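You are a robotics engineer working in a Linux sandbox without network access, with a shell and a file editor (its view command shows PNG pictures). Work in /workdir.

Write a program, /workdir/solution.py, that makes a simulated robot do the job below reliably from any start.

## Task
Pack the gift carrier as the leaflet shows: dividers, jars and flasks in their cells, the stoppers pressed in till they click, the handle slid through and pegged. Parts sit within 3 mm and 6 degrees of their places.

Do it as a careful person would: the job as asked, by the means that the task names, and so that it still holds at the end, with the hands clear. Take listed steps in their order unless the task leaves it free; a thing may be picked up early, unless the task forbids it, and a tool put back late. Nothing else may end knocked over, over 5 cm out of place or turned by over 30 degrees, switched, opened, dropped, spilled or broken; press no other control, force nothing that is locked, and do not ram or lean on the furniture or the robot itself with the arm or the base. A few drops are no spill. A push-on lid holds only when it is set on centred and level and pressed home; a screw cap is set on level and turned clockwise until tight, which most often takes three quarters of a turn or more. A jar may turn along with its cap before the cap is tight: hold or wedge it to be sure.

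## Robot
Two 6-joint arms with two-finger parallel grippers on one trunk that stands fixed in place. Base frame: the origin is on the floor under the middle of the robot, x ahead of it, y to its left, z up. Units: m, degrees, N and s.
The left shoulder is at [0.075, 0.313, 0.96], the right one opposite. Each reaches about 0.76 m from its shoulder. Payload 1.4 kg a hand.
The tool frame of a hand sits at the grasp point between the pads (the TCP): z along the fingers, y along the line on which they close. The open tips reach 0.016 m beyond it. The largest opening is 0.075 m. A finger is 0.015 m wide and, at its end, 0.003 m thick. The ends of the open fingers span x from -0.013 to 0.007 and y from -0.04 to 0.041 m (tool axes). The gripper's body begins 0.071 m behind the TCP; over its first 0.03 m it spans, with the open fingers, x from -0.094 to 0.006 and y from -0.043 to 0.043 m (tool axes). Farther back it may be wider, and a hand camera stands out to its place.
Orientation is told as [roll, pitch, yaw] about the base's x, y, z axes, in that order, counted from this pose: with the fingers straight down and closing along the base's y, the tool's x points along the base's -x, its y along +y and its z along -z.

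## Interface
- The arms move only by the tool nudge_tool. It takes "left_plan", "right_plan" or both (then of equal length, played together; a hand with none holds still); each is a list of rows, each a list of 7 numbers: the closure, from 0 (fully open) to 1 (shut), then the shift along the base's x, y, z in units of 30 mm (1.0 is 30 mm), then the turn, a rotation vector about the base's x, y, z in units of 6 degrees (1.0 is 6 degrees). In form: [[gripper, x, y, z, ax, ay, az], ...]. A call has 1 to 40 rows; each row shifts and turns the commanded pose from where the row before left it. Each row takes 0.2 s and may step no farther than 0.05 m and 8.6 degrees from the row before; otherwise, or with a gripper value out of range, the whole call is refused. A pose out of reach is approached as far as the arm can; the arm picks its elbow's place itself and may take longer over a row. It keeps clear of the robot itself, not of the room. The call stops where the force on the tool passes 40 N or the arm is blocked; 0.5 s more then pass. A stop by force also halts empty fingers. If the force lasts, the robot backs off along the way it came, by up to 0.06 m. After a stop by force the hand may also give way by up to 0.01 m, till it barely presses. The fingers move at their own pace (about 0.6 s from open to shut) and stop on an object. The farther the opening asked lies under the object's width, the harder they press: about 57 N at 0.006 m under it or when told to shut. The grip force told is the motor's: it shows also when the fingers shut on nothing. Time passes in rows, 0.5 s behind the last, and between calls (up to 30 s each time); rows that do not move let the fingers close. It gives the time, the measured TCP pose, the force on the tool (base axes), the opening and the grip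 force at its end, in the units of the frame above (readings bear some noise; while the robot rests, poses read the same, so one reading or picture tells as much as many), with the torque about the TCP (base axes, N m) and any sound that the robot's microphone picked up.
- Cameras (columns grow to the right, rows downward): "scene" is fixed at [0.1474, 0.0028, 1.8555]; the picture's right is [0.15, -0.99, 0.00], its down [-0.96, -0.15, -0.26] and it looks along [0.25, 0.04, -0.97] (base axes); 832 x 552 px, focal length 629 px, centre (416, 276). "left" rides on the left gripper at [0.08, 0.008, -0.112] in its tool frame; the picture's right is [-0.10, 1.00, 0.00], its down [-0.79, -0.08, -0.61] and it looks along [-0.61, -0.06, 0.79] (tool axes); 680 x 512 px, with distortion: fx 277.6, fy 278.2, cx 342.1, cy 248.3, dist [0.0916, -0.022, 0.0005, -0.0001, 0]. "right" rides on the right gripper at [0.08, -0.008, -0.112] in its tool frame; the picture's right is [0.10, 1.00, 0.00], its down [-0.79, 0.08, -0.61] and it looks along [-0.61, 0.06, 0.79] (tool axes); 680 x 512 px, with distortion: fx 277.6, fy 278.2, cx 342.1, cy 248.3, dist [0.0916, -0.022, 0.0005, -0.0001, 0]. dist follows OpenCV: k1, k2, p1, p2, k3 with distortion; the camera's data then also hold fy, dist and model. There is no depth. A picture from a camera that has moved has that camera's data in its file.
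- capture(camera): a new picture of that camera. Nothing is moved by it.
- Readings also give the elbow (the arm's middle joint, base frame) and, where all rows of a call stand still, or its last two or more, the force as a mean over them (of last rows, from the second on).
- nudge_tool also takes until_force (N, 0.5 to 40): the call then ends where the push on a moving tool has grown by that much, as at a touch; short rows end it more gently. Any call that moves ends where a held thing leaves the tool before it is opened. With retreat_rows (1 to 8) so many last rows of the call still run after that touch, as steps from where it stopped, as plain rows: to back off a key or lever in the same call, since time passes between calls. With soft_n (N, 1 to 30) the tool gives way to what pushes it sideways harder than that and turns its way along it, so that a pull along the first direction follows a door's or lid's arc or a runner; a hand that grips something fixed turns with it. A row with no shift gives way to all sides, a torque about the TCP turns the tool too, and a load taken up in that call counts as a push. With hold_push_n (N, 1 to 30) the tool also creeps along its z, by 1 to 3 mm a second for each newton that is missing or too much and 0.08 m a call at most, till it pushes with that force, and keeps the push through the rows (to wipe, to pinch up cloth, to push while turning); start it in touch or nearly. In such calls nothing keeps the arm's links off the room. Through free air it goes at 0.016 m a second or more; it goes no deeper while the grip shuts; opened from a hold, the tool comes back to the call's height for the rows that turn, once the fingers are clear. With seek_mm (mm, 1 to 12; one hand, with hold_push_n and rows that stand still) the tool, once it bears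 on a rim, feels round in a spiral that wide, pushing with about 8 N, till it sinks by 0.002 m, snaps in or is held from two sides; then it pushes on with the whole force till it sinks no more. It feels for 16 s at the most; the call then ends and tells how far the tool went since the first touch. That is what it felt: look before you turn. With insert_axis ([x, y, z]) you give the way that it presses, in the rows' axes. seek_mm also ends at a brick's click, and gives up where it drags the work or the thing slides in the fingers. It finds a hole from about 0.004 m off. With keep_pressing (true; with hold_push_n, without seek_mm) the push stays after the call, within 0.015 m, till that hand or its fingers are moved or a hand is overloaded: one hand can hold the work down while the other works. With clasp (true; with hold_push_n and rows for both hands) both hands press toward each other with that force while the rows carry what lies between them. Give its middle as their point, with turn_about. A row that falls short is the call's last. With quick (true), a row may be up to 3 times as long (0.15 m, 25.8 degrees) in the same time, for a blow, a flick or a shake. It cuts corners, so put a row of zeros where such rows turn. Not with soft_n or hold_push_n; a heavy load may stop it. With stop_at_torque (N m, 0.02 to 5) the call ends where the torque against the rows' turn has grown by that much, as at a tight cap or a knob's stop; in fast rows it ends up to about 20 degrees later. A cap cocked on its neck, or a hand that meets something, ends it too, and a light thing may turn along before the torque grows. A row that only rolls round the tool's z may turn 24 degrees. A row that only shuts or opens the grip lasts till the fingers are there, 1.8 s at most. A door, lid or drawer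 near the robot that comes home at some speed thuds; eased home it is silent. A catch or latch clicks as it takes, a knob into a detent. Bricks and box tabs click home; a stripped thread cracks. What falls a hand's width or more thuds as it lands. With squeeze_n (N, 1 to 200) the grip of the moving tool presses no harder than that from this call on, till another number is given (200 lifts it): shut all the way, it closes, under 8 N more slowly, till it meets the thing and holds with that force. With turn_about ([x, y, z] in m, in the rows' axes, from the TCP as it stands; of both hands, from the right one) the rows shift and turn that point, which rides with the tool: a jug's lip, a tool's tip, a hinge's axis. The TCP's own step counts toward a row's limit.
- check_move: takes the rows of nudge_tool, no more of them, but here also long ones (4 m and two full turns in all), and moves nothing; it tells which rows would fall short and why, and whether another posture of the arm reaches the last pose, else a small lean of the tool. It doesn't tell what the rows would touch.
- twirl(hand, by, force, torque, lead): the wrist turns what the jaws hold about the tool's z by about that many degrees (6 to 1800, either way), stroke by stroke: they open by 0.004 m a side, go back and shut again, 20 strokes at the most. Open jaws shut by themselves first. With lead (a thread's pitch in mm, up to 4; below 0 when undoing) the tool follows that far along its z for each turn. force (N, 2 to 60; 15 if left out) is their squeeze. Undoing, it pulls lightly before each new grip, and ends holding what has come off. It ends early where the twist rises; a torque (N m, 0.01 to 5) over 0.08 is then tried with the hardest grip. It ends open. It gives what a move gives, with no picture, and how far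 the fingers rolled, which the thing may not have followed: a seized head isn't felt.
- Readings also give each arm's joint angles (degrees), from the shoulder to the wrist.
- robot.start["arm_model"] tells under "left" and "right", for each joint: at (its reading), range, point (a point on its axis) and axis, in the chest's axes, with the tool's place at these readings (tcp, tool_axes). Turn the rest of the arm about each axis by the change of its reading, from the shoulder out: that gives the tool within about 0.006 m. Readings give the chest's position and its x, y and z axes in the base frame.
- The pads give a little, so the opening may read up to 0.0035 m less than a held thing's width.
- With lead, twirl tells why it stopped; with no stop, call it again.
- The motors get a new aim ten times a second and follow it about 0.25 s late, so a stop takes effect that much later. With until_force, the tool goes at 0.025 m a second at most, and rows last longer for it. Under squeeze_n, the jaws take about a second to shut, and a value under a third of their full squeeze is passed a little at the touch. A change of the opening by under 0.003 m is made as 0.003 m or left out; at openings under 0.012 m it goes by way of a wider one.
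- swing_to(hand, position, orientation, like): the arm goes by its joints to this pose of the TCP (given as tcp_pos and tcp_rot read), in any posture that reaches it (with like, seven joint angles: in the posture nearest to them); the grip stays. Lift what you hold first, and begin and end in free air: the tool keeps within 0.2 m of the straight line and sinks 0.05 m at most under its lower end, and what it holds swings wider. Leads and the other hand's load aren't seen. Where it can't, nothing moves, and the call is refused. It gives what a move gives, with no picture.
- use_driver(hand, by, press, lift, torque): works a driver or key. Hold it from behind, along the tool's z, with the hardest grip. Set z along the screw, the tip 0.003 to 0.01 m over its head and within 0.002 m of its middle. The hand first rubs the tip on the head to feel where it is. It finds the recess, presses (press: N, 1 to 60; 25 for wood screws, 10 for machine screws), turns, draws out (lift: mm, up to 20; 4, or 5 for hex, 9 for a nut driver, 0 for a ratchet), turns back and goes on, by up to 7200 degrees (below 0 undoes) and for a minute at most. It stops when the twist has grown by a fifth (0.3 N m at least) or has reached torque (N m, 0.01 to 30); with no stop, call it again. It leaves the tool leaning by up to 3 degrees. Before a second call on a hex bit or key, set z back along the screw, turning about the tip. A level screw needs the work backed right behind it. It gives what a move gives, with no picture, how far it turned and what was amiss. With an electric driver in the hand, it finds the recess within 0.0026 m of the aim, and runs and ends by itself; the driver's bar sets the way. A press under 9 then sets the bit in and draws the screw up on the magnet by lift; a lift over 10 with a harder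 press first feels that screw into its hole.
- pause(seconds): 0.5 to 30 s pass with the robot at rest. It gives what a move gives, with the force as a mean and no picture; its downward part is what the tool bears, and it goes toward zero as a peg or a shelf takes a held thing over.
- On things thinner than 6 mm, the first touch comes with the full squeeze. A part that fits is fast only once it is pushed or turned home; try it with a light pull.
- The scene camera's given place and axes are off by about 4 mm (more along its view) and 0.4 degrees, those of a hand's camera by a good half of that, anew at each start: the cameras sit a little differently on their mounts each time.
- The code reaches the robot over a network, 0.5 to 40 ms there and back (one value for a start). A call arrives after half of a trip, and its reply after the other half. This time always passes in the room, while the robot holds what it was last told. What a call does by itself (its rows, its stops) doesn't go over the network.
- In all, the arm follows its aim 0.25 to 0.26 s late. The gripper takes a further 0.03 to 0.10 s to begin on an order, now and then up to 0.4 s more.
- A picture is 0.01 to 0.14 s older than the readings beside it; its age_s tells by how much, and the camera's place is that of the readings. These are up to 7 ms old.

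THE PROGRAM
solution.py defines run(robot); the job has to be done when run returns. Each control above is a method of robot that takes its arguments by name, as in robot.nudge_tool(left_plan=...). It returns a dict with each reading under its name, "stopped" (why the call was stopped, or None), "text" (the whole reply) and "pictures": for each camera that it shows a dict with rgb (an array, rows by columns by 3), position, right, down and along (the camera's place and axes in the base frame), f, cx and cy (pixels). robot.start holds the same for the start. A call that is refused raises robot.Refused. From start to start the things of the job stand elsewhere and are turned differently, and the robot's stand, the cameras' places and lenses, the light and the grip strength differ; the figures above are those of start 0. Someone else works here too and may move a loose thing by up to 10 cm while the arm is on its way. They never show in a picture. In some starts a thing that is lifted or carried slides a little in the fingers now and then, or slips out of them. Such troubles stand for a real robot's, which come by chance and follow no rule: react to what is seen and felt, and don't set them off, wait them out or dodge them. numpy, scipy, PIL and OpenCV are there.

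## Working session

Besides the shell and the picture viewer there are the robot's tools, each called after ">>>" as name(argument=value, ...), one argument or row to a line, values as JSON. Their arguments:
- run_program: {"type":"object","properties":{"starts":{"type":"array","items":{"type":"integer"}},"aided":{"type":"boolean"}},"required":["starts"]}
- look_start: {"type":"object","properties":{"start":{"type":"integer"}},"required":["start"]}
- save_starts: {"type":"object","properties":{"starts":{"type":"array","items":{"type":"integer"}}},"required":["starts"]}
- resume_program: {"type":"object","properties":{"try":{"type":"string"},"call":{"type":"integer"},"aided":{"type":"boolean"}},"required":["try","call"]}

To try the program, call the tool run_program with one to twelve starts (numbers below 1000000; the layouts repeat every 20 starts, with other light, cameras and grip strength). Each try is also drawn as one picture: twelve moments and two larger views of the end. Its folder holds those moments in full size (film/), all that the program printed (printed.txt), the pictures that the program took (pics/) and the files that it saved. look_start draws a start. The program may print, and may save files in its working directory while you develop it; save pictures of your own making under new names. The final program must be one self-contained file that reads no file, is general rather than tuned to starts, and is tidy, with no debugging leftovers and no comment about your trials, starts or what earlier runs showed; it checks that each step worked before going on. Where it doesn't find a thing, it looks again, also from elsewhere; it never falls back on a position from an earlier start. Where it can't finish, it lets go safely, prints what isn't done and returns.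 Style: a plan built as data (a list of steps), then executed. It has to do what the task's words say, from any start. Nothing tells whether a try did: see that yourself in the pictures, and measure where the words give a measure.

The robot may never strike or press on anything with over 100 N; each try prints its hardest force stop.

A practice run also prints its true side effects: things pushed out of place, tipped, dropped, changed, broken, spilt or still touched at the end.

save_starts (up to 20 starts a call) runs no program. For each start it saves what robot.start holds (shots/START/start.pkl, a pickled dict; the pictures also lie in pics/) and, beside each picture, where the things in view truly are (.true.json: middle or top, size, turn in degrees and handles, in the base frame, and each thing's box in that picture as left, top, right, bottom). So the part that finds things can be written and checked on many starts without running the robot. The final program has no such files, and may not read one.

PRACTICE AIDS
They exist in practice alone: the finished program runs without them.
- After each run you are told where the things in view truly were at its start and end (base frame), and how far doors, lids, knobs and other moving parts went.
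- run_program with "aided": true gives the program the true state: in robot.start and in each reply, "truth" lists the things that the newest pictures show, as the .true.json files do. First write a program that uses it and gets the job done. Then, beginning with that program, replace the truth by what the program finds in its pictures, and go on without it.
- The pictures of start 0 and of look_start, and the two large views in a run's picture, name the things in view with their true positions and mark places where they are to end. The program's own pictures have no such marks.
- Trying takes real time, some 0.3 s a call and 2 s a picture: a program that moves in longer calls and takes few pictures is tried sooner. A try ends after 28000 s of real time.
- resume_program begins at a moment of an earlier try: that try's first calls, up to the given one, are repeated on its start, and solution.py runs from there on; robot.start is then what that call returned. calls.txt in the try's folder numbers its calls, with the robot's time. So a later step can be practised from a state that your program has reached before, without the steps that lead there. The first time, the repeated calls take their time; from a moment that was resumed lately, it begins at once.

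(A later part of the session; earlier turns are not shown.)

```bash
cd /workdir; cat src/e_parts.py | sed -n 1,253p
```

```text
# ---------------------------------------------------------------- the things of the job
# Each has its origin in the middle of its underside as it stands in the carrier, and x along its length.

def carrier_shape():
    solids = [box((-104, 104), (-71.5, 71.5), (0, 5))]
    edges = [prism(oblong((-96.3, 96.3), (-63.7, 63.7)), 2, (5, 5), hollow=True, sides=False)[4:]]
    for s in (1, -1):
        end, side = (s * 104.2, s * 96.3), (s * 71.5, s * 63.7)
        solids += [box((-104, 104), side, (0, 49.2)), box(end, (-71.5, 71.5), (0, 49.2)), box(end, (-20, 20), (0, 140.3)),
                   box(end, (-20, 20), (159.7, 172)), box(end, (7.8, 20), (140, 160)), box(end, (-20, -7.8), (140, 160))]
        edges += [prism(oblong((-104.2, 104.2), (0, 49.2)), 1, side),
                  prism(mirrored([(63.7, 0), (63.7, 49.2), (20, 49.2), (20, 172.1)]), 0, end),
                  prism(oblong((-7.8, 7.8), (140.3, 159.7)), 0, end, hollow=True)]
    return Shape(solids, edges, spacing=5)


def divider_shape(half_outline):
    length = max(x for x, _ in half_outline)
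    return Shape([box((-length, length), (-1.5, 1.5), (0, 56))], [prism(mirrored(half_outline), 1, (-1.5, 1.5))], spacing=4)


def handle_shape():
    edges = [block((-128, 128), (-7, 7), (0, 18)), hole(3.6, -116, 0, 18), hole(3.6, 116, 0, 18)]
    for s in (1, -1):
        edges.append(prism(oblong((-4, 4), (3, 15)), 0, (s * 134, s * 134), sides=False)[(4 if s > 0 else 0):][:4])
        edges.append([[(s * 128, y * 7, 9 + z * 9), (s * 134, y * 4, 9 + z * 6), (s, 2 * y, 0), (s, 0, 2 * z)]
                      for y in (1, -1) for z in (1, -1)])
    return Shape([box((-128, 128), (-7, 7), (0, 18)), box((-134, 134), (-4, 4), (3, 15))], edges, spacing=4)


def board_shape(width, depth, fittings, holes):
    blocks = [((-width / 2, width / 2), (-depth / 2, depth / 2), (-10, -0.5))] + fittings
    return Shape([box(*b) for b in blocks], [block(*b) for b in blocks] + [hole(*h) for h in holes], spacing=8)


CARRIER = carrier_shape()
LONG_DIVIDER = divider_shape([(90.5, 0), (95.5, 5), (95.5, 56), (36.5, 56), (34.4, 51), (34.4, 28),
                              (30.6, 28), (30.6, 51), (28.5, 56)])
SHORT_DIVIDER = divider_shape([(1.9, 28), (1.9, 5), (4, 0), (58, 0), (63, 5), (63, 53.5), (60.5, 56)])
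HANDLE = handle_shape()
JAR = Shape([drum(28, 0, 74), drum(23, 74, 96)], rims=[(22.9, 95.7, 1), (22.9, 83, -1), (24, 3, -1)],
            flanks=[((22.9, 83), (22.9, 95)), ((25.5, 5), (25.5, 66)), ((25.5, 69), (20.9, 77)), ((27.9, 8), (27.9, 66))],
            opaque=[drum(24.8, 4, 68), drum(19.5, 68, 83), drum(22.6, 83.3, 95.4)])
FLASK, STOPPERED_FLASK = (
    Shape([drum(28, 0, 58), drum(23, 58, 68), drum(17.5, 68, 78), drum(12.3, 78, 115)],
          rims=[(12.9, 75.6, 1), (24, 2, -1), *rims],
          flanks=[((24.6, 5), (24.6, 52)), ((23.5, 55), (13, 75)), ((27.9, 8), (27.9, 54)), ((26.2, 58), (14.1, 79)),
                  ((11.8, 84), (12.5, 112)), *flanks],
          opaque=[drum(24, 3, 53), drum(18, 53, 64), drum(12, 64, 75), *opaque])
    for rims, flanks, opaque in (([(12, 115, 1)], [((8.1, 101), (8.1, 113))], []),
                                 ([(12.3, 130.1, 1), (12.2, 117, -1)] * 3, [((12.3, 117.5), (12.3, 130))] * 3, [drum(12.3, 117, 130.2)])))
STOPPER = Shape([drum(12.3, 13, 27), drum(7.3, 0, 13)], rims=[(12.3, 26.2, 1), (12.2, 13.1, -1), (6.7, 0.3, -1)],
                flanks=[((12.3, 13.5), (12.3, 26)), ((7.3, 2), (7.3, 13))], spacing=2,
                opaque=[drum(12.3, 13, 26.3), drum(7, 0, 13)])
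PEG = Shape([drum(6.9, 24, 40), drum(3, 0, 24)], rims=[(6.8, 39.6, 1), (6.5, 24.2, -1), (1.8, 0.3, -1)],
            flanks=[((6.9, 25), (6.9, 39)), ((3.05, 5), (3.05, 24)), ((2, 0.5), (3.05, 4.5))], spacing=1.5,
            opaque=[drum(6.9, 24, 40), drum(3, 4, 24)])
GLASS_BOARD = board_shape(270, 270, [((-110, 110), (-115, -85), (0, 13.7))], [(8.1, x, -100, 13.7) for x in (-88, 0, 88)])
CARD_BOARD = board_shape(
    280, 270,
    [((-x, x), (y + s * 2.2, y + s * 7.8), (0, 11.7)) for x, y in ((80, 110), (55, 60), (55, 12)) for s in (1, -1)]
    + [((x - 5, x + 5), (-60, -20), (0, 8)) for x in (-80, 80)] + [((-70, 70), (-115, -85), (0, 26))],
    [(3.6, x, -100, 26) for x in (-35, 35)])


def resting(height=0.0, tilt=0.0, roll=0.0):
    """The pose of a thing at rest, seen from the ground under it; in millimetres and degrees."""
    return pose(turn(EY * tilt * DEG) @ turn(EX * roll * DEG), EZ * height * MM)


def grips(width, places, leans, depths=(0,), cost=0.0):
    """Ways to hold a thing: the tool's pose in the thing's frame, the width between the pads and a cost.

    The pads close along the thing's y on one of the `places`, which lies `depths` millimetres beyond the tool's
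    origin, and the fingers lean by one of the `leans` from pointing down. Later depths cost more.
    """
    return [(pose(turn(EY * lean * DEG) @ DOWN, np.array(place) * MM) @ pose(p=np.array([-0.5, 0, -depth]) * MM),
             width * MM, cost + 0.3 * rank)
            for place in places for lean in leans for rank, depth in enumerate(depths)]


class Kind:
    """A sort of thing, with its poses at rest and the ways to hold it.

    `mark` is the part of it that has the colour `tint`: a hue in degrees, then a lightness and perhaps a saturation in
    relation to the boards, each followed by its spread. The tint of its `top` may help to spot it.
    A match of its outline is beyond doubt from the score `sure` on.
    """

    def __init__(self, name, shape, tint, rests, holds, mark=None, sure=0.58, filled=False, top=None):
        self.name, self.shape, self.tint, self.rests, self.filled = name, shape, tint, rests, filled
        self.mark, self.sure, self.top = mark or shape.solids, sure, top
        self.patch = Solids(self.mark.poses, 0.7 * self.mark.halves, self.mark.round).skins(6 * MM)[0]
        self.round = bool(shape.solids.round.all())
        self.skin = np.concatenate(shape.solids.skins(9 * MM))
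        self.middle = (self.skin.min(axis=0) + self.skin.max(axis=0)) / 2
        self.radius = norm(self.skin - self.middle).max()
        self.centre, self.probes = self.mark.poses[0, :3, 3], self.skin[::len(self.skin) // 14]
        self.core = self.middle + 0.7 * (self.skin - self.middle)
        spins = turn(np.arange(0, 360, 12 if self.round else 180)[:, None] * EZ * DEG)
        if shape is HANDLE:
            spins = np.r_[spins, spins @ turn(np.pi * EX)]
        self.twins = pose(spins, self.middle - spins @ self.middle if shape is HANDLE else np.zeros(3))
        self.stopovers = rests[:2 if filled else 1] + [resting(12.3, 90), resting(20.8, 110)] * (shape is STOPPER)
        self.grips, self.widths, self.costs = (np.array(column) for column in zip(*holds))

    def tint_at(self, T):
        """Card looks lighter once it has fallen over."""
        return FLAT_CARD if self.tint is CARD and abs(T[2, 2]) < 0.7 else self.tint

    def put_at(self, rest, place, yaw):
        """The pose in one of the rests with the mark over a place on the ground."""
        return pose(turn(yaw * EZ), place) @ moved(rest, -carry(rest, self.centre[None])[0] * [1, 1, 0])


def end_to_end(length, offsets=(0,), depths=(10, 12.5), leans=(0,)):
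    """Ways to hold a low thing by its top and its underside, at some offsets along its x."""
    across = pose(turn(EX * 90 * DEG), EZ * length / 2 * MM)
    return [(across @ grip, *rest) for lean in leans
            for grip, *rest in grips(length, along(offsets, 0, 0), [lean], np.add(depths, abs(lean) / 10), cost=1)]


def up(*heights):
    return [(0, 0, height) for height in heights]


def along(places, y, z):
    return [(s * x, y, z) for x in places for s in ((1, -1) if x else (1,))]


def jar_kind(name, tint, mark=drum(23, 83, 96), top=None):
    """A jar is told by its lid, unless that looks much like the boards."""
    holds = (grips(46, up(90), range(-84, 85, 7), (3, 5, 7)) + grips(56, up(40, 52), range(-133, 134, 14), cost=1))
    return Kind(name, JAR, tint, [resting(), resting(28, 90)], holds, mark, 0.48, True, top)


GREEN, WOOD, ANY_TINT = (140, 25, 0.75, 0.6), (70, 9, 0.9, 0.5), (0, np.inf)
CARD, FLAT_CARD = (65.5, 3.5, 0.75, 0.15), (67, 2.2, 1.02, 0.15)
KINDS = {kind.name: kind for kind in [
    Kind("carrier", CARRIER, WOOD, [resting()], grips(7.8, along((0, 65), -67.6, 46), range(-20, 21, 10)),
         box((-104, 104), (-71.5, 71.5), (0, 20))),
    Kind("long divider", LONG_DIVIDER, CARD, [resting(), resting(1.5, roll=90)],
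         grips(3, along((0, 12, 50), 0, 47), range(-42, 43, 7), (3, 7)) + end_to_end(56, (15, 48), (15.5,), range(-36, 37, 12))),
    Kind("short divider", SHORT_DIVIDER, CARD, [resting(), resting(1.5, roll=90)],
         grips(3, along((18, 28, 38), 0, 47), range(-42, 43, 7), (3, 7)) + end_to_end(56, (15, 42), (15.5,), range(-36, 37, 12))),
    Kind("handle", HANDLE, (58, 3.5, 0.75, 0.2), [resting(), resting(8), resting(7, roll=90), resting(15, roll=90)],
         grips(14, along((118,), 0, 9), range(-56, 57, 7), (5, 8)) + grips(14, along((0, 40), 0, 9), range(-45, 46, 15), (8,))),
    jar_kind("ajvar jar", (42, 6, 0.8, 0.3)),
    jar_kind("plum butter jar", (-22, 20, 0.7, 0.4)),
    Kind("flask", FLASK, (76, 10, 0.73, 0.1), [resting(), resting(28, 91)],
         grips(24, up(100), range(-84, 85, 7), (0, 6)) + grips(56, up(36, 48), range(-133, 134, 14), cost=1),
         drum(25, 10, 60), 0.48, True),
    jar_kind("apricot jar", (66, 5, 0.84, 0.17, 1.9, 0.4), drum(25, 4, 72), top=(59.5, 4, 1.13, 0.11)),
    Kind("peg", PEG, (45, 6, 0.73, 0.25), [resting(6.9, 90), resting(), resting(40, 180)],
         grips(13.8, up(32.5), range(-175, 176, 7), (9, 11, 13)) + end_to_end(40)
         + grips(6, up(9, 14), (-105, -90, -75, -60, 60, 75, 90, 105), (11, 13), cost=1), drum(6.9, 24, 40)),
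    Kind("stopper", STOPPER, (57, 6, 0.58, 0.22), [resting(), resting(6.5, 67), resting(27, 180), resting(12.3, 90)],
         grips(24.6, up(20.5), range(-175, 176, 7), (9, 11.5)) + end_to_end(27), drum(12.3, 13, 27), 0.55)]}
CONTENTS = {"short divider": 2, "flask": 3, "peg": 2, "stopper": 3}
BERTHS = {"long divider": [(1, 0, 110, 0)], "short divider": [(1, 0, 60, 0), (1, 0, 12, 0)],
          "stopper": [(0, x, -100, 0.5) for x in (-88, 0, 88)], "peg": [(1, x, -100, 2) for x in (-35, 35)]}


class Thing:
    """A thing on the table. Once packed, it has the `step` that it fulfils and the `host` that it rides on."""

    def __init__(self, kind, T):
        self.kind, self.shape, self.T = kind, kind.shape, T
        self.step = self.host = None
        self.clicked, self.settled, self.refits, self.shunned = False, True, 0, 0
        self.handicap = np.zeros((2, len(kind.grips)))

    @property
    def solids(self):
        return self.kind.shape.solids.at(self.T)

    @property
    def opaque(self):
        return self.kind.shape.opaque.at(self.T)

    @property
    def middle(self):
        return carry(self.T, self.kind.middle[None])[0]

    def twin_near(self, T):
        """Of the poses in which the thing looks the same as now, the one nearest to T."""
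        if self.kind.round:
            return self.T @ pose(turn(EZ * heading(self.T[:3, :3].T @ T[:3, 0])))
        return min(self.T @ self.kind.twins, key=lambda twin: norm(step_to(twin, T)[3:]))


# ---------------------------------------------------------------- the hand

OPEN = 75 * MM
FINGER = np.array([(16, 6, -5, 2.5), (0, 6.7, -20, 4.6), (-13, 7.4, -32, 7), (-35, 8, -53, 15.5),
                   (-47, 8.6, -80, 20.5), (-55, 9, -86, 24), (-72, 10, -86, 24)])


def hand_solids(side):
    """The hand without its fingers: plate, plug, motor, and the camera on its rod."""
    y = 8 * SIDES[side]
    return (box((-94, 10), (-43, 43), (-86, -62)) + box((-94, -72), (-20, 20), (-108, -86)) + drum(29, -200, -86, x=-44)
            + box((-16, 75), (y - 4, y + 4), (-127, -119)) + box((72, 98), (y - 10, y + 10), (-134, -106)))


def finger_solids(opening):
    return sum((box((back, front), (s * opening / 2 / MM, s * (opening / 2 / MM + thick)), (z, ahead))
                for (ahead, *_), (z, front, back, thick) in zip(FINGER, FINGER[1:]) for s in (1, -1)), Solids())


def finger_pieces(opening):
    """Both fingers as convex sets of points; FINGER lists height, front, back and thickness."""
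    rings = np.array([[(x, y, z) for x in (front, back) for y in (0, thick)] for z, front, back, thick in FINGER]) * MM
    pieces = [np.concatenate(np.linspace(a, b, 3)) for a, b in zip(rings, rings[1:])]
    return [(piece + EY * opening / 2) * [1, s, 1] for piece in pieces for s in (1, -1)]


def finger_balls():
    rows = []
    for z in (14, 10, 5, 0, -6, -13, -21, -30, -40, -50, -60):
        front, back, thick = (np.interp(-z, -FINGER[:, 0], FINGER[:, k]) for k in (1, 2, 3))
        count = int((front - back - thick) / max(0.8 * thick, 6)) + 2
        rows += [(x, thick / 2, z, thick / 2) for x in np.linspace(back + thick / 2, front - thick / 2, count)]
    return np.array(rows)


FINGER_BALLS = finger_balls()


def hand_balls(side):
    """Balls that fill the shut hand: middles, radii, and how they move as it opens.

    The farther from the tips, the more they allow for error.
    """
    y = 8 * SIDES[side]
    rows = np.array([*FINGER_BALLS, *FINGER_BALLS * [1, -1, 1, 1],
                     *[(x, s, -74, 13) for x in np.linspace(-83, -1, 6) for s in np.linspace(-32, 32, 5)],
                     *[(x, s, z, 4) for x in (-91, 7) for s in (-40, 40) for z in (-66, -82)],
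                     *[(-44, 0, z, 30) for z in range(-100, -190, -20)], (-83, -10, -98, 13), (-83, 10, -98, 13),
                     *[(x, y, -123, 5) for x in range(-8, 75, 11)], (85, y, -120, 15)])
    rows[:, 3] += 0.025 * norm(rows[:, :3] - [0, 0, 16])
    moving = np.arange(len(rows)) < 2 * len(FINGER_BALLS)
    return rows[:, :3] * MM, rows[:, 3] * MM, np.outer(np.sign(rows[:, 1]) * moving / 2, EY)


def finger_outline(opening):
    """The edges by which a hand's camera sees its own open fingers."""
    corners = np.array([(6.2, 0, 15.35), (6.2, 2.8, 15.35), (7.4, 6.85, -13.1), (8.5, 21.25, -50.6),
                        (-5.4, 0, 15.35), (-28.6, 0, -15.6)]) + EY * opening / 2 / MM
    edges = [[corners[a] * [1, s, 1], corners[b] * [1, s, 1], EX, EX] for a, b in ((0, 1), (1, 2), (2, 3), (4, 5)) for s in (1, -1)]
    return Shape([], [edges], spacing=1.2)
```

```bash
cd /workdir; cat > t91.py <<'E'
import re,glob,sys,numpy as np,collections
G=collections.defaultdict(list)
for d in sorted(glob.glob('runs/04[014578]_start*')):
    arm=None;seen=collections.Counter();fits=[]
    for l in open(d+'/dev.txt'):
        m=re.match(r'\s*\d+\s+pick (.*) (left|right) at .* lean (\S+) tilt (\S+)',l)
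        if m: arm=m[2][0]; lean=float(m[3]); tilt=float(m[4])
        m=re.match(r'\s*\d+\s+fit (.*jar|flask) (\w+) (\S+) n(\d+) d (.*) err (\S+) (\S+) (\S+) tilt (\d+)/(\d+)',l)
        if m: fits.append([*map(float,m[5].split()),*map(float,(m[6],m[7],m[8],m[9],m[10]))])
        m=re.match(r'\s*(\d+) (NOT done|done) (\d+) t .* mine (\S+) (\S+) (\S+) \| true (\S+) (\S+) (\S+)',l)
        if m and int(m[3]) in(3,4,5,9,10,11):
            k=int(m[3])
            if len(fits)>1 and abs(float(m[7]))<8 and max(abs(x) for x in fits[-2][6:9]+fits[-1][6:9])<6: G[k,min(seen[k],1),arm].append(fits[-2]+fits[-1]+[lean,tilt])
            seen[k]+=1; fits=[]
np.set_printoptions(suppress=True,precision=2,linewidth=200)
for k in sorted(G):
    a=np.array(G[k])
    if len(a)>4: print(k,len(a),'gauge err',a[:,6:9].mean(0),a[:,6:8].std(0),'rot',a[:,3:5].mean(0),'tilt',a[:,9:11].mean(0),'| final d',a[:,11:13].mean(0),'err',a[:,17:19].mean(0),a[:,17:19].std(0),'lean',a[:,-2:].mean(0))
E
python t91.py; cat src/f_fit.py
```

```text
(3, 0, 'l') 39 gauge err [ 0.34  0.25 -0.61] [0.62 0.61] rot [ 0.22 -0.02] tilt [0.62 0.56] | final d [ 0.07 -0.49] err [0.33 0.16] [0.63 0.5 ] lean [-37.51  37.97]
(3, 1, 'l') 5 gauge err [ 0.08  0.12 -0.16] [0.44 0.42] rot [ 0.2  -0.14] tilt [0.8 0.8] | final d [ 0.92 -0.24] err [ 0.34 -0.1 ] [0.45 0.7 ] lean [-1.4 18.2]
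(3, 1, 'r') 10 gauge err [ 0.23 -0.19 -0.46] [0.33 0.56] rot [-0.08  0.12] tilt [0.5 0.1] | final d [ 0.48 -0.14] err [ 0.4  -0.06] [0.56 0.62] lean [-7.   7.3]
(4, 0, 'l') 39 gauge err [-0.06  0.01 -0.64] [0.42 0.48] rot [0.05 0.1 ] tilt [0.18 0.79] | final d [ 0.32 -0.64] err [-0.12 -0.1 ] [0.57 0.63] lean [-18.49  18.28]
(4, 1, 'l') 6 gauge err [-0.15  0.27 -0.18] [0.52 0.41] rot [0.05 0.12] tilt [0.5 0.5] | final d [ 0.63 -0.4 ] err [-0.12  0.  ] [0.32 0.32] lean [-15.17  14.83]
(4, 1, 'r') 6 gauge err [ 0.18 -0.25 -0.38] [0.2 0.3] rot [-0.15  0.02] tilt [0.67 0.83] | final d [0.77 1.12] err [-0.02 -0.13] [0.45 0.35] lean [-14.    13.67]
(5, 0, 'l') 38 gauge err [ 0.12  0.29 -0.75] [0.58 0.56] rot [0.05 0.01] tilt [0.37 0.84] | final d [0.38 0.17] err [0.22 0.25] [0.61 0.64] lean [ 2.03 22.32]
(5, 1, 'l') 15 gauge err [ 0.02  0.13 -0.38] [0.63 0.69] rot [0.1  0.18] tilt [0.47 0.4 ] | final d [ 0.59 -0.39] err [0.09 0.23] [0.59 0.71] lean [-7.93  7.87]
(9, 0, 'l') 39 gauge err [ 0.06  0.98 -0.3 ] [0.69 0.63] rot [0.2 0. ] tilt [0.26 0.59] | final d [-0.01  0.25] err [-0.15  0.64] [0.63 0.55] lean [-4.85  4.9 ]
(10, 0, 'l') 38 gauge err [-0.17 -0.23 -0.48] [0.58 0.68] rot [-0.05  0.06] tilt [0.53 0.76] | final d [-0.41  0.77] err [-0.3   0.19] [0.49 0.62] lean [-26.53  25.  ]
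(10, 1, 'l') 12 gauge err [-0.44  0.17 -0.37] [0.48 0.68] rot [0.05 0.12] tilt [0.58 0.58] | final d [ 0.21 -0.05] err [-0.3   0.07] [0.45 0.45] lean [-19.83  19.92]
(11, 0, 'l') 38 gauge err [-0.18 -0.27 -0.26] [0.61 0.61] rot [0.14 0.26] tilt [0.45 1.16] | final d [0.09 0.97] err [-0.22 -0.11] [0.62 0.53] lean [-31.68  31.71]
(11, 1, 'r') 22 gauge err [ 0.14 -0.82 -0.22] [0.51 0.63] rot [-0.09  0.07] tilt [0.45 0.77] | final d [-0.54  0.83] err [-0.16 -0.45] [0.57 0.6 ] lean [-1.27  2.  ]
# ---------------------------------------------------------------- matching outlines

def lab_image(view):
    if "lab" not in view.cache:
        smooth = cv2.GaussianBlur(view.rgb.astype(np.float32) / 255, (0, 0), 0.6)
        view.cache["lab"] = cv2.cvtColor(smooth, cv2.COLOR_RGB2Lab)
    return view.cache["lab"]


def in_sight(view, points, others):
    """Which points the view shows, with the robot and the solids `others` in the way."""
    seen = sample(view.free, np.round(view.project(points))) > 0
    if seen.any():
        seen[seen] = ~others.hides(points[seen], view.T[:3, 3])
    return seen


def edge_peaks(view, pixels, normals, reach):
    """The five strongest edges across each outline point: their offsets in pixels and strengths from 0 to 1."""
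    offsets = np.arange(-reach - 1.5, reach + 1.6, 0.5)
    line = pixels[:, None] + normals[:, None] * offsets[:, None]
    aside = (normals[:, ::-1] * [-1.3, 1.3])[:, None]
    profile = sum(sample(lab_image(view), line + k * aside) for k in (-1, 0, 1)) / 3
    slope = norm(profile[:, 2:] - profile[:, :-2])
    before, middle, after = slope[:, :-2], slope[:, 1:-1], slope[:, 2:]
    peak = (middle > before) & (middle >= after) & (sample(view.free, np.round(line[:, 2:-2])) > 0)
    where = offsets[2:-2] + 0.25 * (before - after) / np.minimum(before - 2 * middle + after, -1e-6) * peak
    strength = peak * middle ** 2 / (middle ** 2 + 2.5 ** 2)
    best = np.argsort(-strength, axis=1)[:, :5]
    return np.take_along_axis(where, best, 1).T, np.take_along_axis(strength, best, 1).T


def outline_terms(shape, T, view, others, reach):
    """How each seen outline point moves across its edge with the pose, and the edges found near it."""
    points, tangents, seen = shape.outline(carry(inverse(T), view.T[None, :3, 3])[0])
    points, tangents = carry(T, points[seen]), tangents[seen] @ T[:3, :3].T
    seen = in_sight(view, points, others + shape.opaque.at(T))
    seen &= np.abs(dot(unit(points - view.T[:3, 3]), tangents)) < 0.97
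    points, tangents = points[seen], tangents[seen]
    if not len(points):
        return np.zeros((6, 0)), np.zeros((5, 0)), np.zeros((5, 0))
    pixels = view.project(points)
    normals = unit(view.project(points + 1e-4 * tangents) - pixels)[:, ::-1] * [-1, 1]
    by_shift = np.stack([dot((view.project(points + 1e-5 * axis) - pixels), normals) for axis in np.eye(3)], 1) / 1e-5
    motion = np.c_[by_shift, np.cross(points - T[:3, 3], by_shift)]
    return motion.T, *edge_peaks(view, pixels, normals, reach)


class Match:
    """A pose, the share of its outline that lies on edges, the count of outline points and the pose's covariance."""

    def __init__(self, T, score=0.0, count=0, covariance=np.eye(6)):
        self.T, self.score, self.count, self.covariance = T, score, count, covariance


def freedom(shift, spin, R=np.eye(3)):
    """The ways in which a pose may be off: spreads in millimetres and degrees along and about the axes of R."""
    spreads = np.r_[np.broadcast_to(shift, 3) * MM, np.broadcast_to(spin, 3) * DEG]
    return (np.kron(np.eye(2), R) * spreads)[:, spreads > 0]


def fit(shape, T, views, ways, others=Solids(), reaches=(8, 3), seeds=400):
    """The pose near T at which the shape's outline lies best on the edges in the views."""
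    start, total = T, np.zeros(ways.shape[1])
    draw = np.random.default_rng(0)
    for round_, reach in enumerate(reaches):
        terms = [outline_terms(shape, T, view, others, reach) for view in views]
        count = sum(motion.shape[1] for motion, _, _ in terms)
        if count < 8:
            return Match(start)
        motion, where, strength = (np.hstack(part) for part in zip(*terms))
        motion, where, strength = ways.T @ motion, where[:, None], strength[:, None]
        share = min(1, 200 / count)

        def agreement(changes, blur):
            miss = where - changes @ motion
            return miss, strength * np.exp(-0.5 * (miss / blur) ** 2)

        changes = np.zeros((1, len(total)))
        if reach > 3:
            grid = np.arange(-2 * reach, 2 * reach + 1) / 2
            table = (strength * np.exp(-0.5 * ((where - grid[:, None]) / 1.3) ** 2)).max(axis=0)
            table[[0, -1]] = table.mean()
            drawn = draw.normal(size=(seeds, len(total))) * draw.uniform(0.2, 1.3, (seeds, 1)) / (1 + 2 * round_)
            cells = np.clip(2 * (drawn @ motion + reach) + 0.5, 0, len(grid) - 1).astype(int)
            changes = np.r_[changes, drawn[np.argsort(-table[cells, np.arange(count)].sum(axis=1))[:5]]]
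        for blur in (2.0, 1.5, 1.2, 1.0, 1.0) if reach > 3 else (1.2, 1.0, 0.8, 0.8, 0.8):
            miss, weights = agreement(changes, blur)
            pull = np.sum(weights ** 2 * miss, axis=0) / (np.sum(weights ** 2, axis=0) + 1e-12)
            weighted = motion * (share / blur ** 2 * weights.max(axis=0))[:, None]
            H = weighted @ motion.T + np.eye(len(total))
            changes = changes + np.linalg.solve(H, weighted @ pull[..., None] - (total + changes)[..., None])[..., 0]
        scores = agreement(changes, 1.0)[1].max(axis=0).mean(axis=-1)
        best = np.argmax(share * count * scores - 0.5 * dot(total + changes, total + changes))
        total = total + changes[best]
        T = stepped(start, ways @ total)
    return Match(T, scores[best], count, ways @ np.linalg.inv(H[best]) @ ways.T)
```

```bash
cd /workdir; awk '$1>=525 && $1<=650' runs/048_start99/dev.txt | cut -c1-200 | head -70; ls runs/048_start99/ov_8*
```

```text
 529    creep l 3.1/2 1.1/1 1.1/1 0.5/1 1.2g-0 0.3g1 0.4g1 0.6g-0 0.9/-0 0.5/1 0.9/-1 0.5/-1 lead 0.1 -2.0 -1.7 F 0.3 -0.3 2.0
 538    send l -> None ['heard: snap'] F -2.4 2.6 21.5
 539    press -4.4,3.5/1/-8N -3.3,2.9/-0/-6N -1.7,1.6/-1/-11N -2.3,1.4/-1/-9N -2.1,2.5/-2/-13N -1.3,1.5/-3/-16N -2.5,1.7/-3/-18N -3.3,2.6/-4/-20N -1.9,1.0/-5/-22N F -4.9 4.6 -1.3
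 542    fit carrier lr 0.65 n516 d 0.6 0.7 -0.0 0.0 0.0 0.3 
 542    fit flask lr 0.75 n465 d 0.8 -0.5 -0.5 0.0 -0.1 0.0 err -0.1 0.1 -0.6 tilt 1/0
 543 done 7 t 784 real 808 mine -0.9 1.7 -0.5 | true -0.6 1.5 0.1 tilt 0
 543 STEP 8 the stopper at -65 mm 
 543  pick stopper left at 602.0 409.7 773.3 up 1.00 grip -3.7 0.0 31.4 lean -21 tilt 22 cost 0.2 play 7.5
 547    fit stopper ll 0.57 n148 d 4.2 -0.8 -4.7 0.2 4.9 -0.0 err 1.8 1.5 -4.1 tilt 4/0 BAD
 554    creep l 5.1/-2 2.9/1 3.0/-1 0.8/1 2.0/1 1.8/-3 2.0/-3 lead -1.3 -0.1 -1.1 F 5.4 1.0 0.7
 555    opening 23.4 55.8
 561    fit carrier lr 0.58 n563 d -1.2 1.1 0.1 -0.0 -0.0 0.1 
 561    fit flask lr 0.68 n101 d -0.2 -0.2 0.5 -0.1 0.1 0.0 err -1.0 0.1 0.2 tilt 0/0
 561    fit stopper lr 0.00 n0 d 0.0 0.0 0.0 0.0 0.0 0.0 err -1.3 0.2 -7.9 tilt 0/4 BAD
 561 TROUBLE Lost the stopper is not where it was best_fit<gauge<check
 565 NOT done 8 t 820 real 836 
 565 STEP -2 finding the parts
 586    fit carrier rrrrrrr 0.66 n2668 d 0.2 -0.1 0.1 -0.1 0.0 0.2 
 586 done -2 t 862 real 877 
 586 STEP 8 the stopper at -65 mm 
 590    fit carrier lr 0.62 n615 d -0.6 -0.3 0.0 -0.0 -0.0 -0.2 
 590    fit flask lr 0.66 n129 d 0.0 -0.3 0.1 0.0 0.1 -0.0 err -0.9 -0.2 0.2 tilt 0/0
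 590    fit stopper lr 0.00 n0 d 0.0 0.0 0.0 0.0 0.0 0.0 err -0.7 0.0 -7.6 tilt 0/5 BAD
 590 TROUBLE Lost the stopper is not where it was best_fit<gauge<check
 594 NOT done 8 t 876 real 888 
 594 STEP -2 finding the parts
 615    fit carrier rrrrrrr 0.64 n2727 d 1.0 -0.0 -0.3 -0.0 0.0 0.2 
 615 done -2 t 917 real 925 
 615 STEP 8 the stopper at -65 mm 
 619    fit carrier lr 0.62 n693 d -0.2 0.5 -0.0 0.0 0.0 -0.3 
 619    fit flask lr 0.68 n152 d -0.1 -0.3 -0.1 0.1 0.1 -0.0 err -1.0 -0.5 0.1 tilt 0/0
 619    fit stopper lr 0.86 n55 d 0.6 -0.5 7.8 -4.2 -4.1 -0.0 err 0.2 -0.2 -0.6 tilt 7/5
 623    creep l 3.3/1 1.0/3 3.1/-1 1.0/1 lead -0.6 -0.6 -1.8 F -1.6 2.2 1.6
 626    fit carrier lr 0.62 n721 d -0.9 -0.8 -0.0 0.0 0.0 -0.2 
 626    fit flask lr 0.67 n162 d 0.1 0.2 -0.1 0.1 0.0 -0.0 err -0.7 -0.4 -0.0 tilt 0/0
 626    fit stopper lr 0.88 n56 d -0.1 0.1 0.1 -0.1 -0.0 0.0 err -0.2 -0.7 0.3 tilt 0/1
 642    creep l 1.5/-0 0.4/0 0.8/-1 0.5/0 0.3g-1 1.1g0 0.8g1 0.9g1 0.8/-3 0.6/-3 1.0/-0 0.3/-2 lead 0.7 -1.3 1.7 F 5.4 -3.8 1.7
 648    send l -> None ['heard: snap'] F -2.8 3.1 20.1
 649    press 0.1,-0.2/-0/-7N -0.2,-0.3/-1/-10N 0.1,0.5/-2/-15N -0.1,-0.0/-2/-16N -0.5,0.0/-3/-18N -0.2,-0.5/-4/-20N F 2.8 -1.5 0.9
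runs/048_start99/ov_8_543.jpg
runs/048_start99/ov_8_586.jpg
runs/048_start99/ov_8_615.jpg
```

```bash
cd /workdir; awk '$1>=325 && $1<=375' runs/048_start106/dev.txt | cut -c1-200 | head -40; echo ...; awk '$1>=548 && $1<=640' runs/048_start106/dev.txt | cut -c1-200 | head -70; ls runs/048_start106/ov_8*
```

```text
 325    fit carrier lr 0.60 n947 d -0.0 -0.1 0.0 -0.0 -0.0 -0.2 
 325    fit flask lr 0.60 n267 d 0.1 -0.8 0.2 0.1 0.4 0.0 err -0.4 0.1 0.3 tilt 0/0
 326 done 4 t 466 real 551 mine 0.6 0.1 0.2 | true 0.5 0.5 -0.0 tilt 0
 326 STEP 5 the flask at -65 mm fr
 326  pick flask left at 515.6 596.0 787.6 up -0.03 grip -0.1 0.0 36.5 lean -105 tilt 18 cost 0.5 play 7.5
 330    fit flask ll 0.58 n389 d -1.1 -1.5 -1.3 0.2 0.0 0.1 err -1.7 -0.3 -1.5 tilt 92/91
 337    creep l 1.6/3 0.8/-0 1.4/1 0.9/-1 0.7/-0 0.4/1 0.2/1 lead 0.4 2.3 -1.2 F -6.1 -5.2 0.7
 338    opening 54.4 57.4
 342    fit flask l 0.71 n62 d -2.6 1.9 -4.5 -13.1 -7.6 0.7 err -3.6 1.9 -4.2 tilt 107/91 BAD
 346    creep l 2.7/-3 1.8/-1 2.0/1 1.2/6 lead 0.9 3.6 -2.0 F 0.1 -1.8 17.4
 347 TROUBLE Blocked the left hand is held up creep<put_down<fetch
 350 NOT done 5 t 504 real 587 
 350 STEP 5 the flask at -65 mm fr
 352    fit flask l 0.68 n61 d -0.9 0.2 0.8 0.1 0.1 -0.1 err 1.4 2.1 -2.2 tilt 93/78
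 357    creep l 6.5/-2 4.2/-2 2.8/3 1.9/5 4.6g3 lead 4.9 -5.0 -2.1 F -2.8 0.7 11.0
 362    fit flask ll 0.55 n330 d -0.2 -2.0 2.0 -0.1 -0.2 0.5 err -2.5 3.1 1.1 tilt 91/91 BAD
 363  pick flask right at 527.8 28.0 788.9 up -0.01 grip -0.0 0.0 36.5 lean -91 tilt 24 cost 2.1 play 3.5
 365    fit flask r 0.60 n194 d -1.1 -0.5 0.6 -0.1 -0.2 0.0 err -3.6 2.6 1.7 tilt 91/91 BAD
 372    creep r 2.1/2 0.3/2 0.2/1 0.7/-0 0.7/1 0.6/1 0.7/0 lead 2.2 0.2 -3.1 F -3.0 -3.3 2.0
 373    opening 54.4 58.2
...
 551    fit stopper ll 0.42 n176 d -1.4 -2.8 -3.8 -8.4 2.5 -6.8 err 4.1 11.0 -1.3 tilt 101/180 BAD
 552  pick stopper right at 496.6 -107.8 782.4 up -0.20 grip -10.6 0.0 24.9 lean -70 tilt 31 cost 1.9 play 7.5
 556    fit stopper rr 0.41 n171 d -3.1 -6.1 -0.6 -30.7 14.4 -1.3 err 1.0 4.9 -1.9 tilt 69/180 BAD
 556 TROUBLE NoWay the stopper lies otherwise than it did pick<take<fetch
 557 NOT done 8 t 813 real 884 
 557 STEP 8 the stopper at -65 mm 
 557  pick stopper right at 493.5 -113.9 781.8 up 0.36 grip -7.3 0.0 29.4 lean -42 tilt 27 cost 1.1 play 7.5
 561    fit stopper rr 0.42 n127 d -0.5 -11.0 0.6 20.7 -5.1 -3.5 err 0.5 -6.1 -1.3 tilt 90/180 BAD
 561 TROUBLE NoWay the stopper lies otherwise than it did pick<take<fetch
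 562 NOT done 8 t 823 real 891 
 562 STEP 8 the stopper at -65 mm 
 562  pick stopper right at 493.0 -124.9 782.5 up -0.00 grip -10.6 0.0 24.9 lean -70 tilt 20 cost 1.9 play 7.5
 566    fit stopper rr 0.00 n0 d 0.0 0.0 0.0 0.0 0.0 0.0 err 0.5 -6.1 -1.3 tilt 90/180 BAD
 566 TROUBLE Lost the stopper is not where it was best_fit<locate<pick<take<fetch
 567 NOT done 8 t 834 real 897 
 567 STEP -2 finding the parts
 616    fit carrier srllllrl 0.68 n3821 d -0.0 0.8 -0.3 0.0 -0.0 -0.1 
 616    fit handle rrrrrlsr 0.68 n1920 d -0.0 0.2 0.0 0.1 -0.0 0.1 err 0.5 -0.6 -0.2 tilt 0/0
 616    fit ajvar jar lllllrls 0.71 n1413 d -0.6 -0.2 0.8 -0.1 0.1 -0.0 err -0.1 0.5 0.5 tilt 0/0
 616    fit plum butter jar lllllllr 0.63 n1429 d -1.2 -0.4 0.4 -0.0 -0.0 0.0 err -1.6 0.8 -1.2 tilt 89/90
 616    fit apricot jar lllllsll 0.64 n1293 d -0.5 -0.4 0.1 -0.2 0.0 -0.0 err -0.3 0.5 -0.1 tilt 0/0
 616    fit peg rrrrrrrs 0.70 n746 d 0.6 2.3 -0.8 0.3 0.6 -0.5 err 1.2 -0.8 -0.2 tilt 94/90
 616    fit peg rrrrrrrr 0.65 n745 d -2.0 -0.1 -0.6 -0.1 -0.0 -0.6 err 1.3 -0.2 -1.0 tilt 90/90
 616    fit stopper rrrrlrrr 0.00 n0 d 0.0 0.0 0.0 0.0 0.0 0.0 err 0.5 -6.9 -0.9 tilt 90/180 BAD
 616 done -2 t 929 real 964 
 616 STEP 8 the stopper at -65 mm 
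 616  pick stopper right at 493.0 -117.7 784.0 up -1.00 grip 8.1 0.0 12.3 lean 133 tilt 49 cost 3.1 play 7.5
 620    fit stopper rr 0.65 n166 d -0.0 0.9 -0.8 -2.1 1.7 -0.0 err 0.5 1.2 -0.2 tilt 179/180
 627    creep r 4.7/-0 3.0/-0 2.1/-0 0.9/0 0.6/-0 0.3/0 3.2/-0 lead -0.9 -1.9 -2.2 F -4.7 -1.3 3.7
 628    opening 23.4 57.8
 632    fit stopper r 0.76 n55 d -0.4 -2.3 2.3 1.4 0.1 -0.4 err 1.1 0.9 -0.7 tilt 112/111
 637    creep r 2.9/-0 1.8/1 0.3/1 0.7/0 1.1g-0 lead -0.3 -2.9 -1.1 F -4.3 -0.9 4.1
runs/048_start106/ov_8_524.jpg
runs/048_start106/ov_8_557.jpg
runs/048_start106/ov_8_562.jpg
runs/048_start106/ov_8_616.jpg
```

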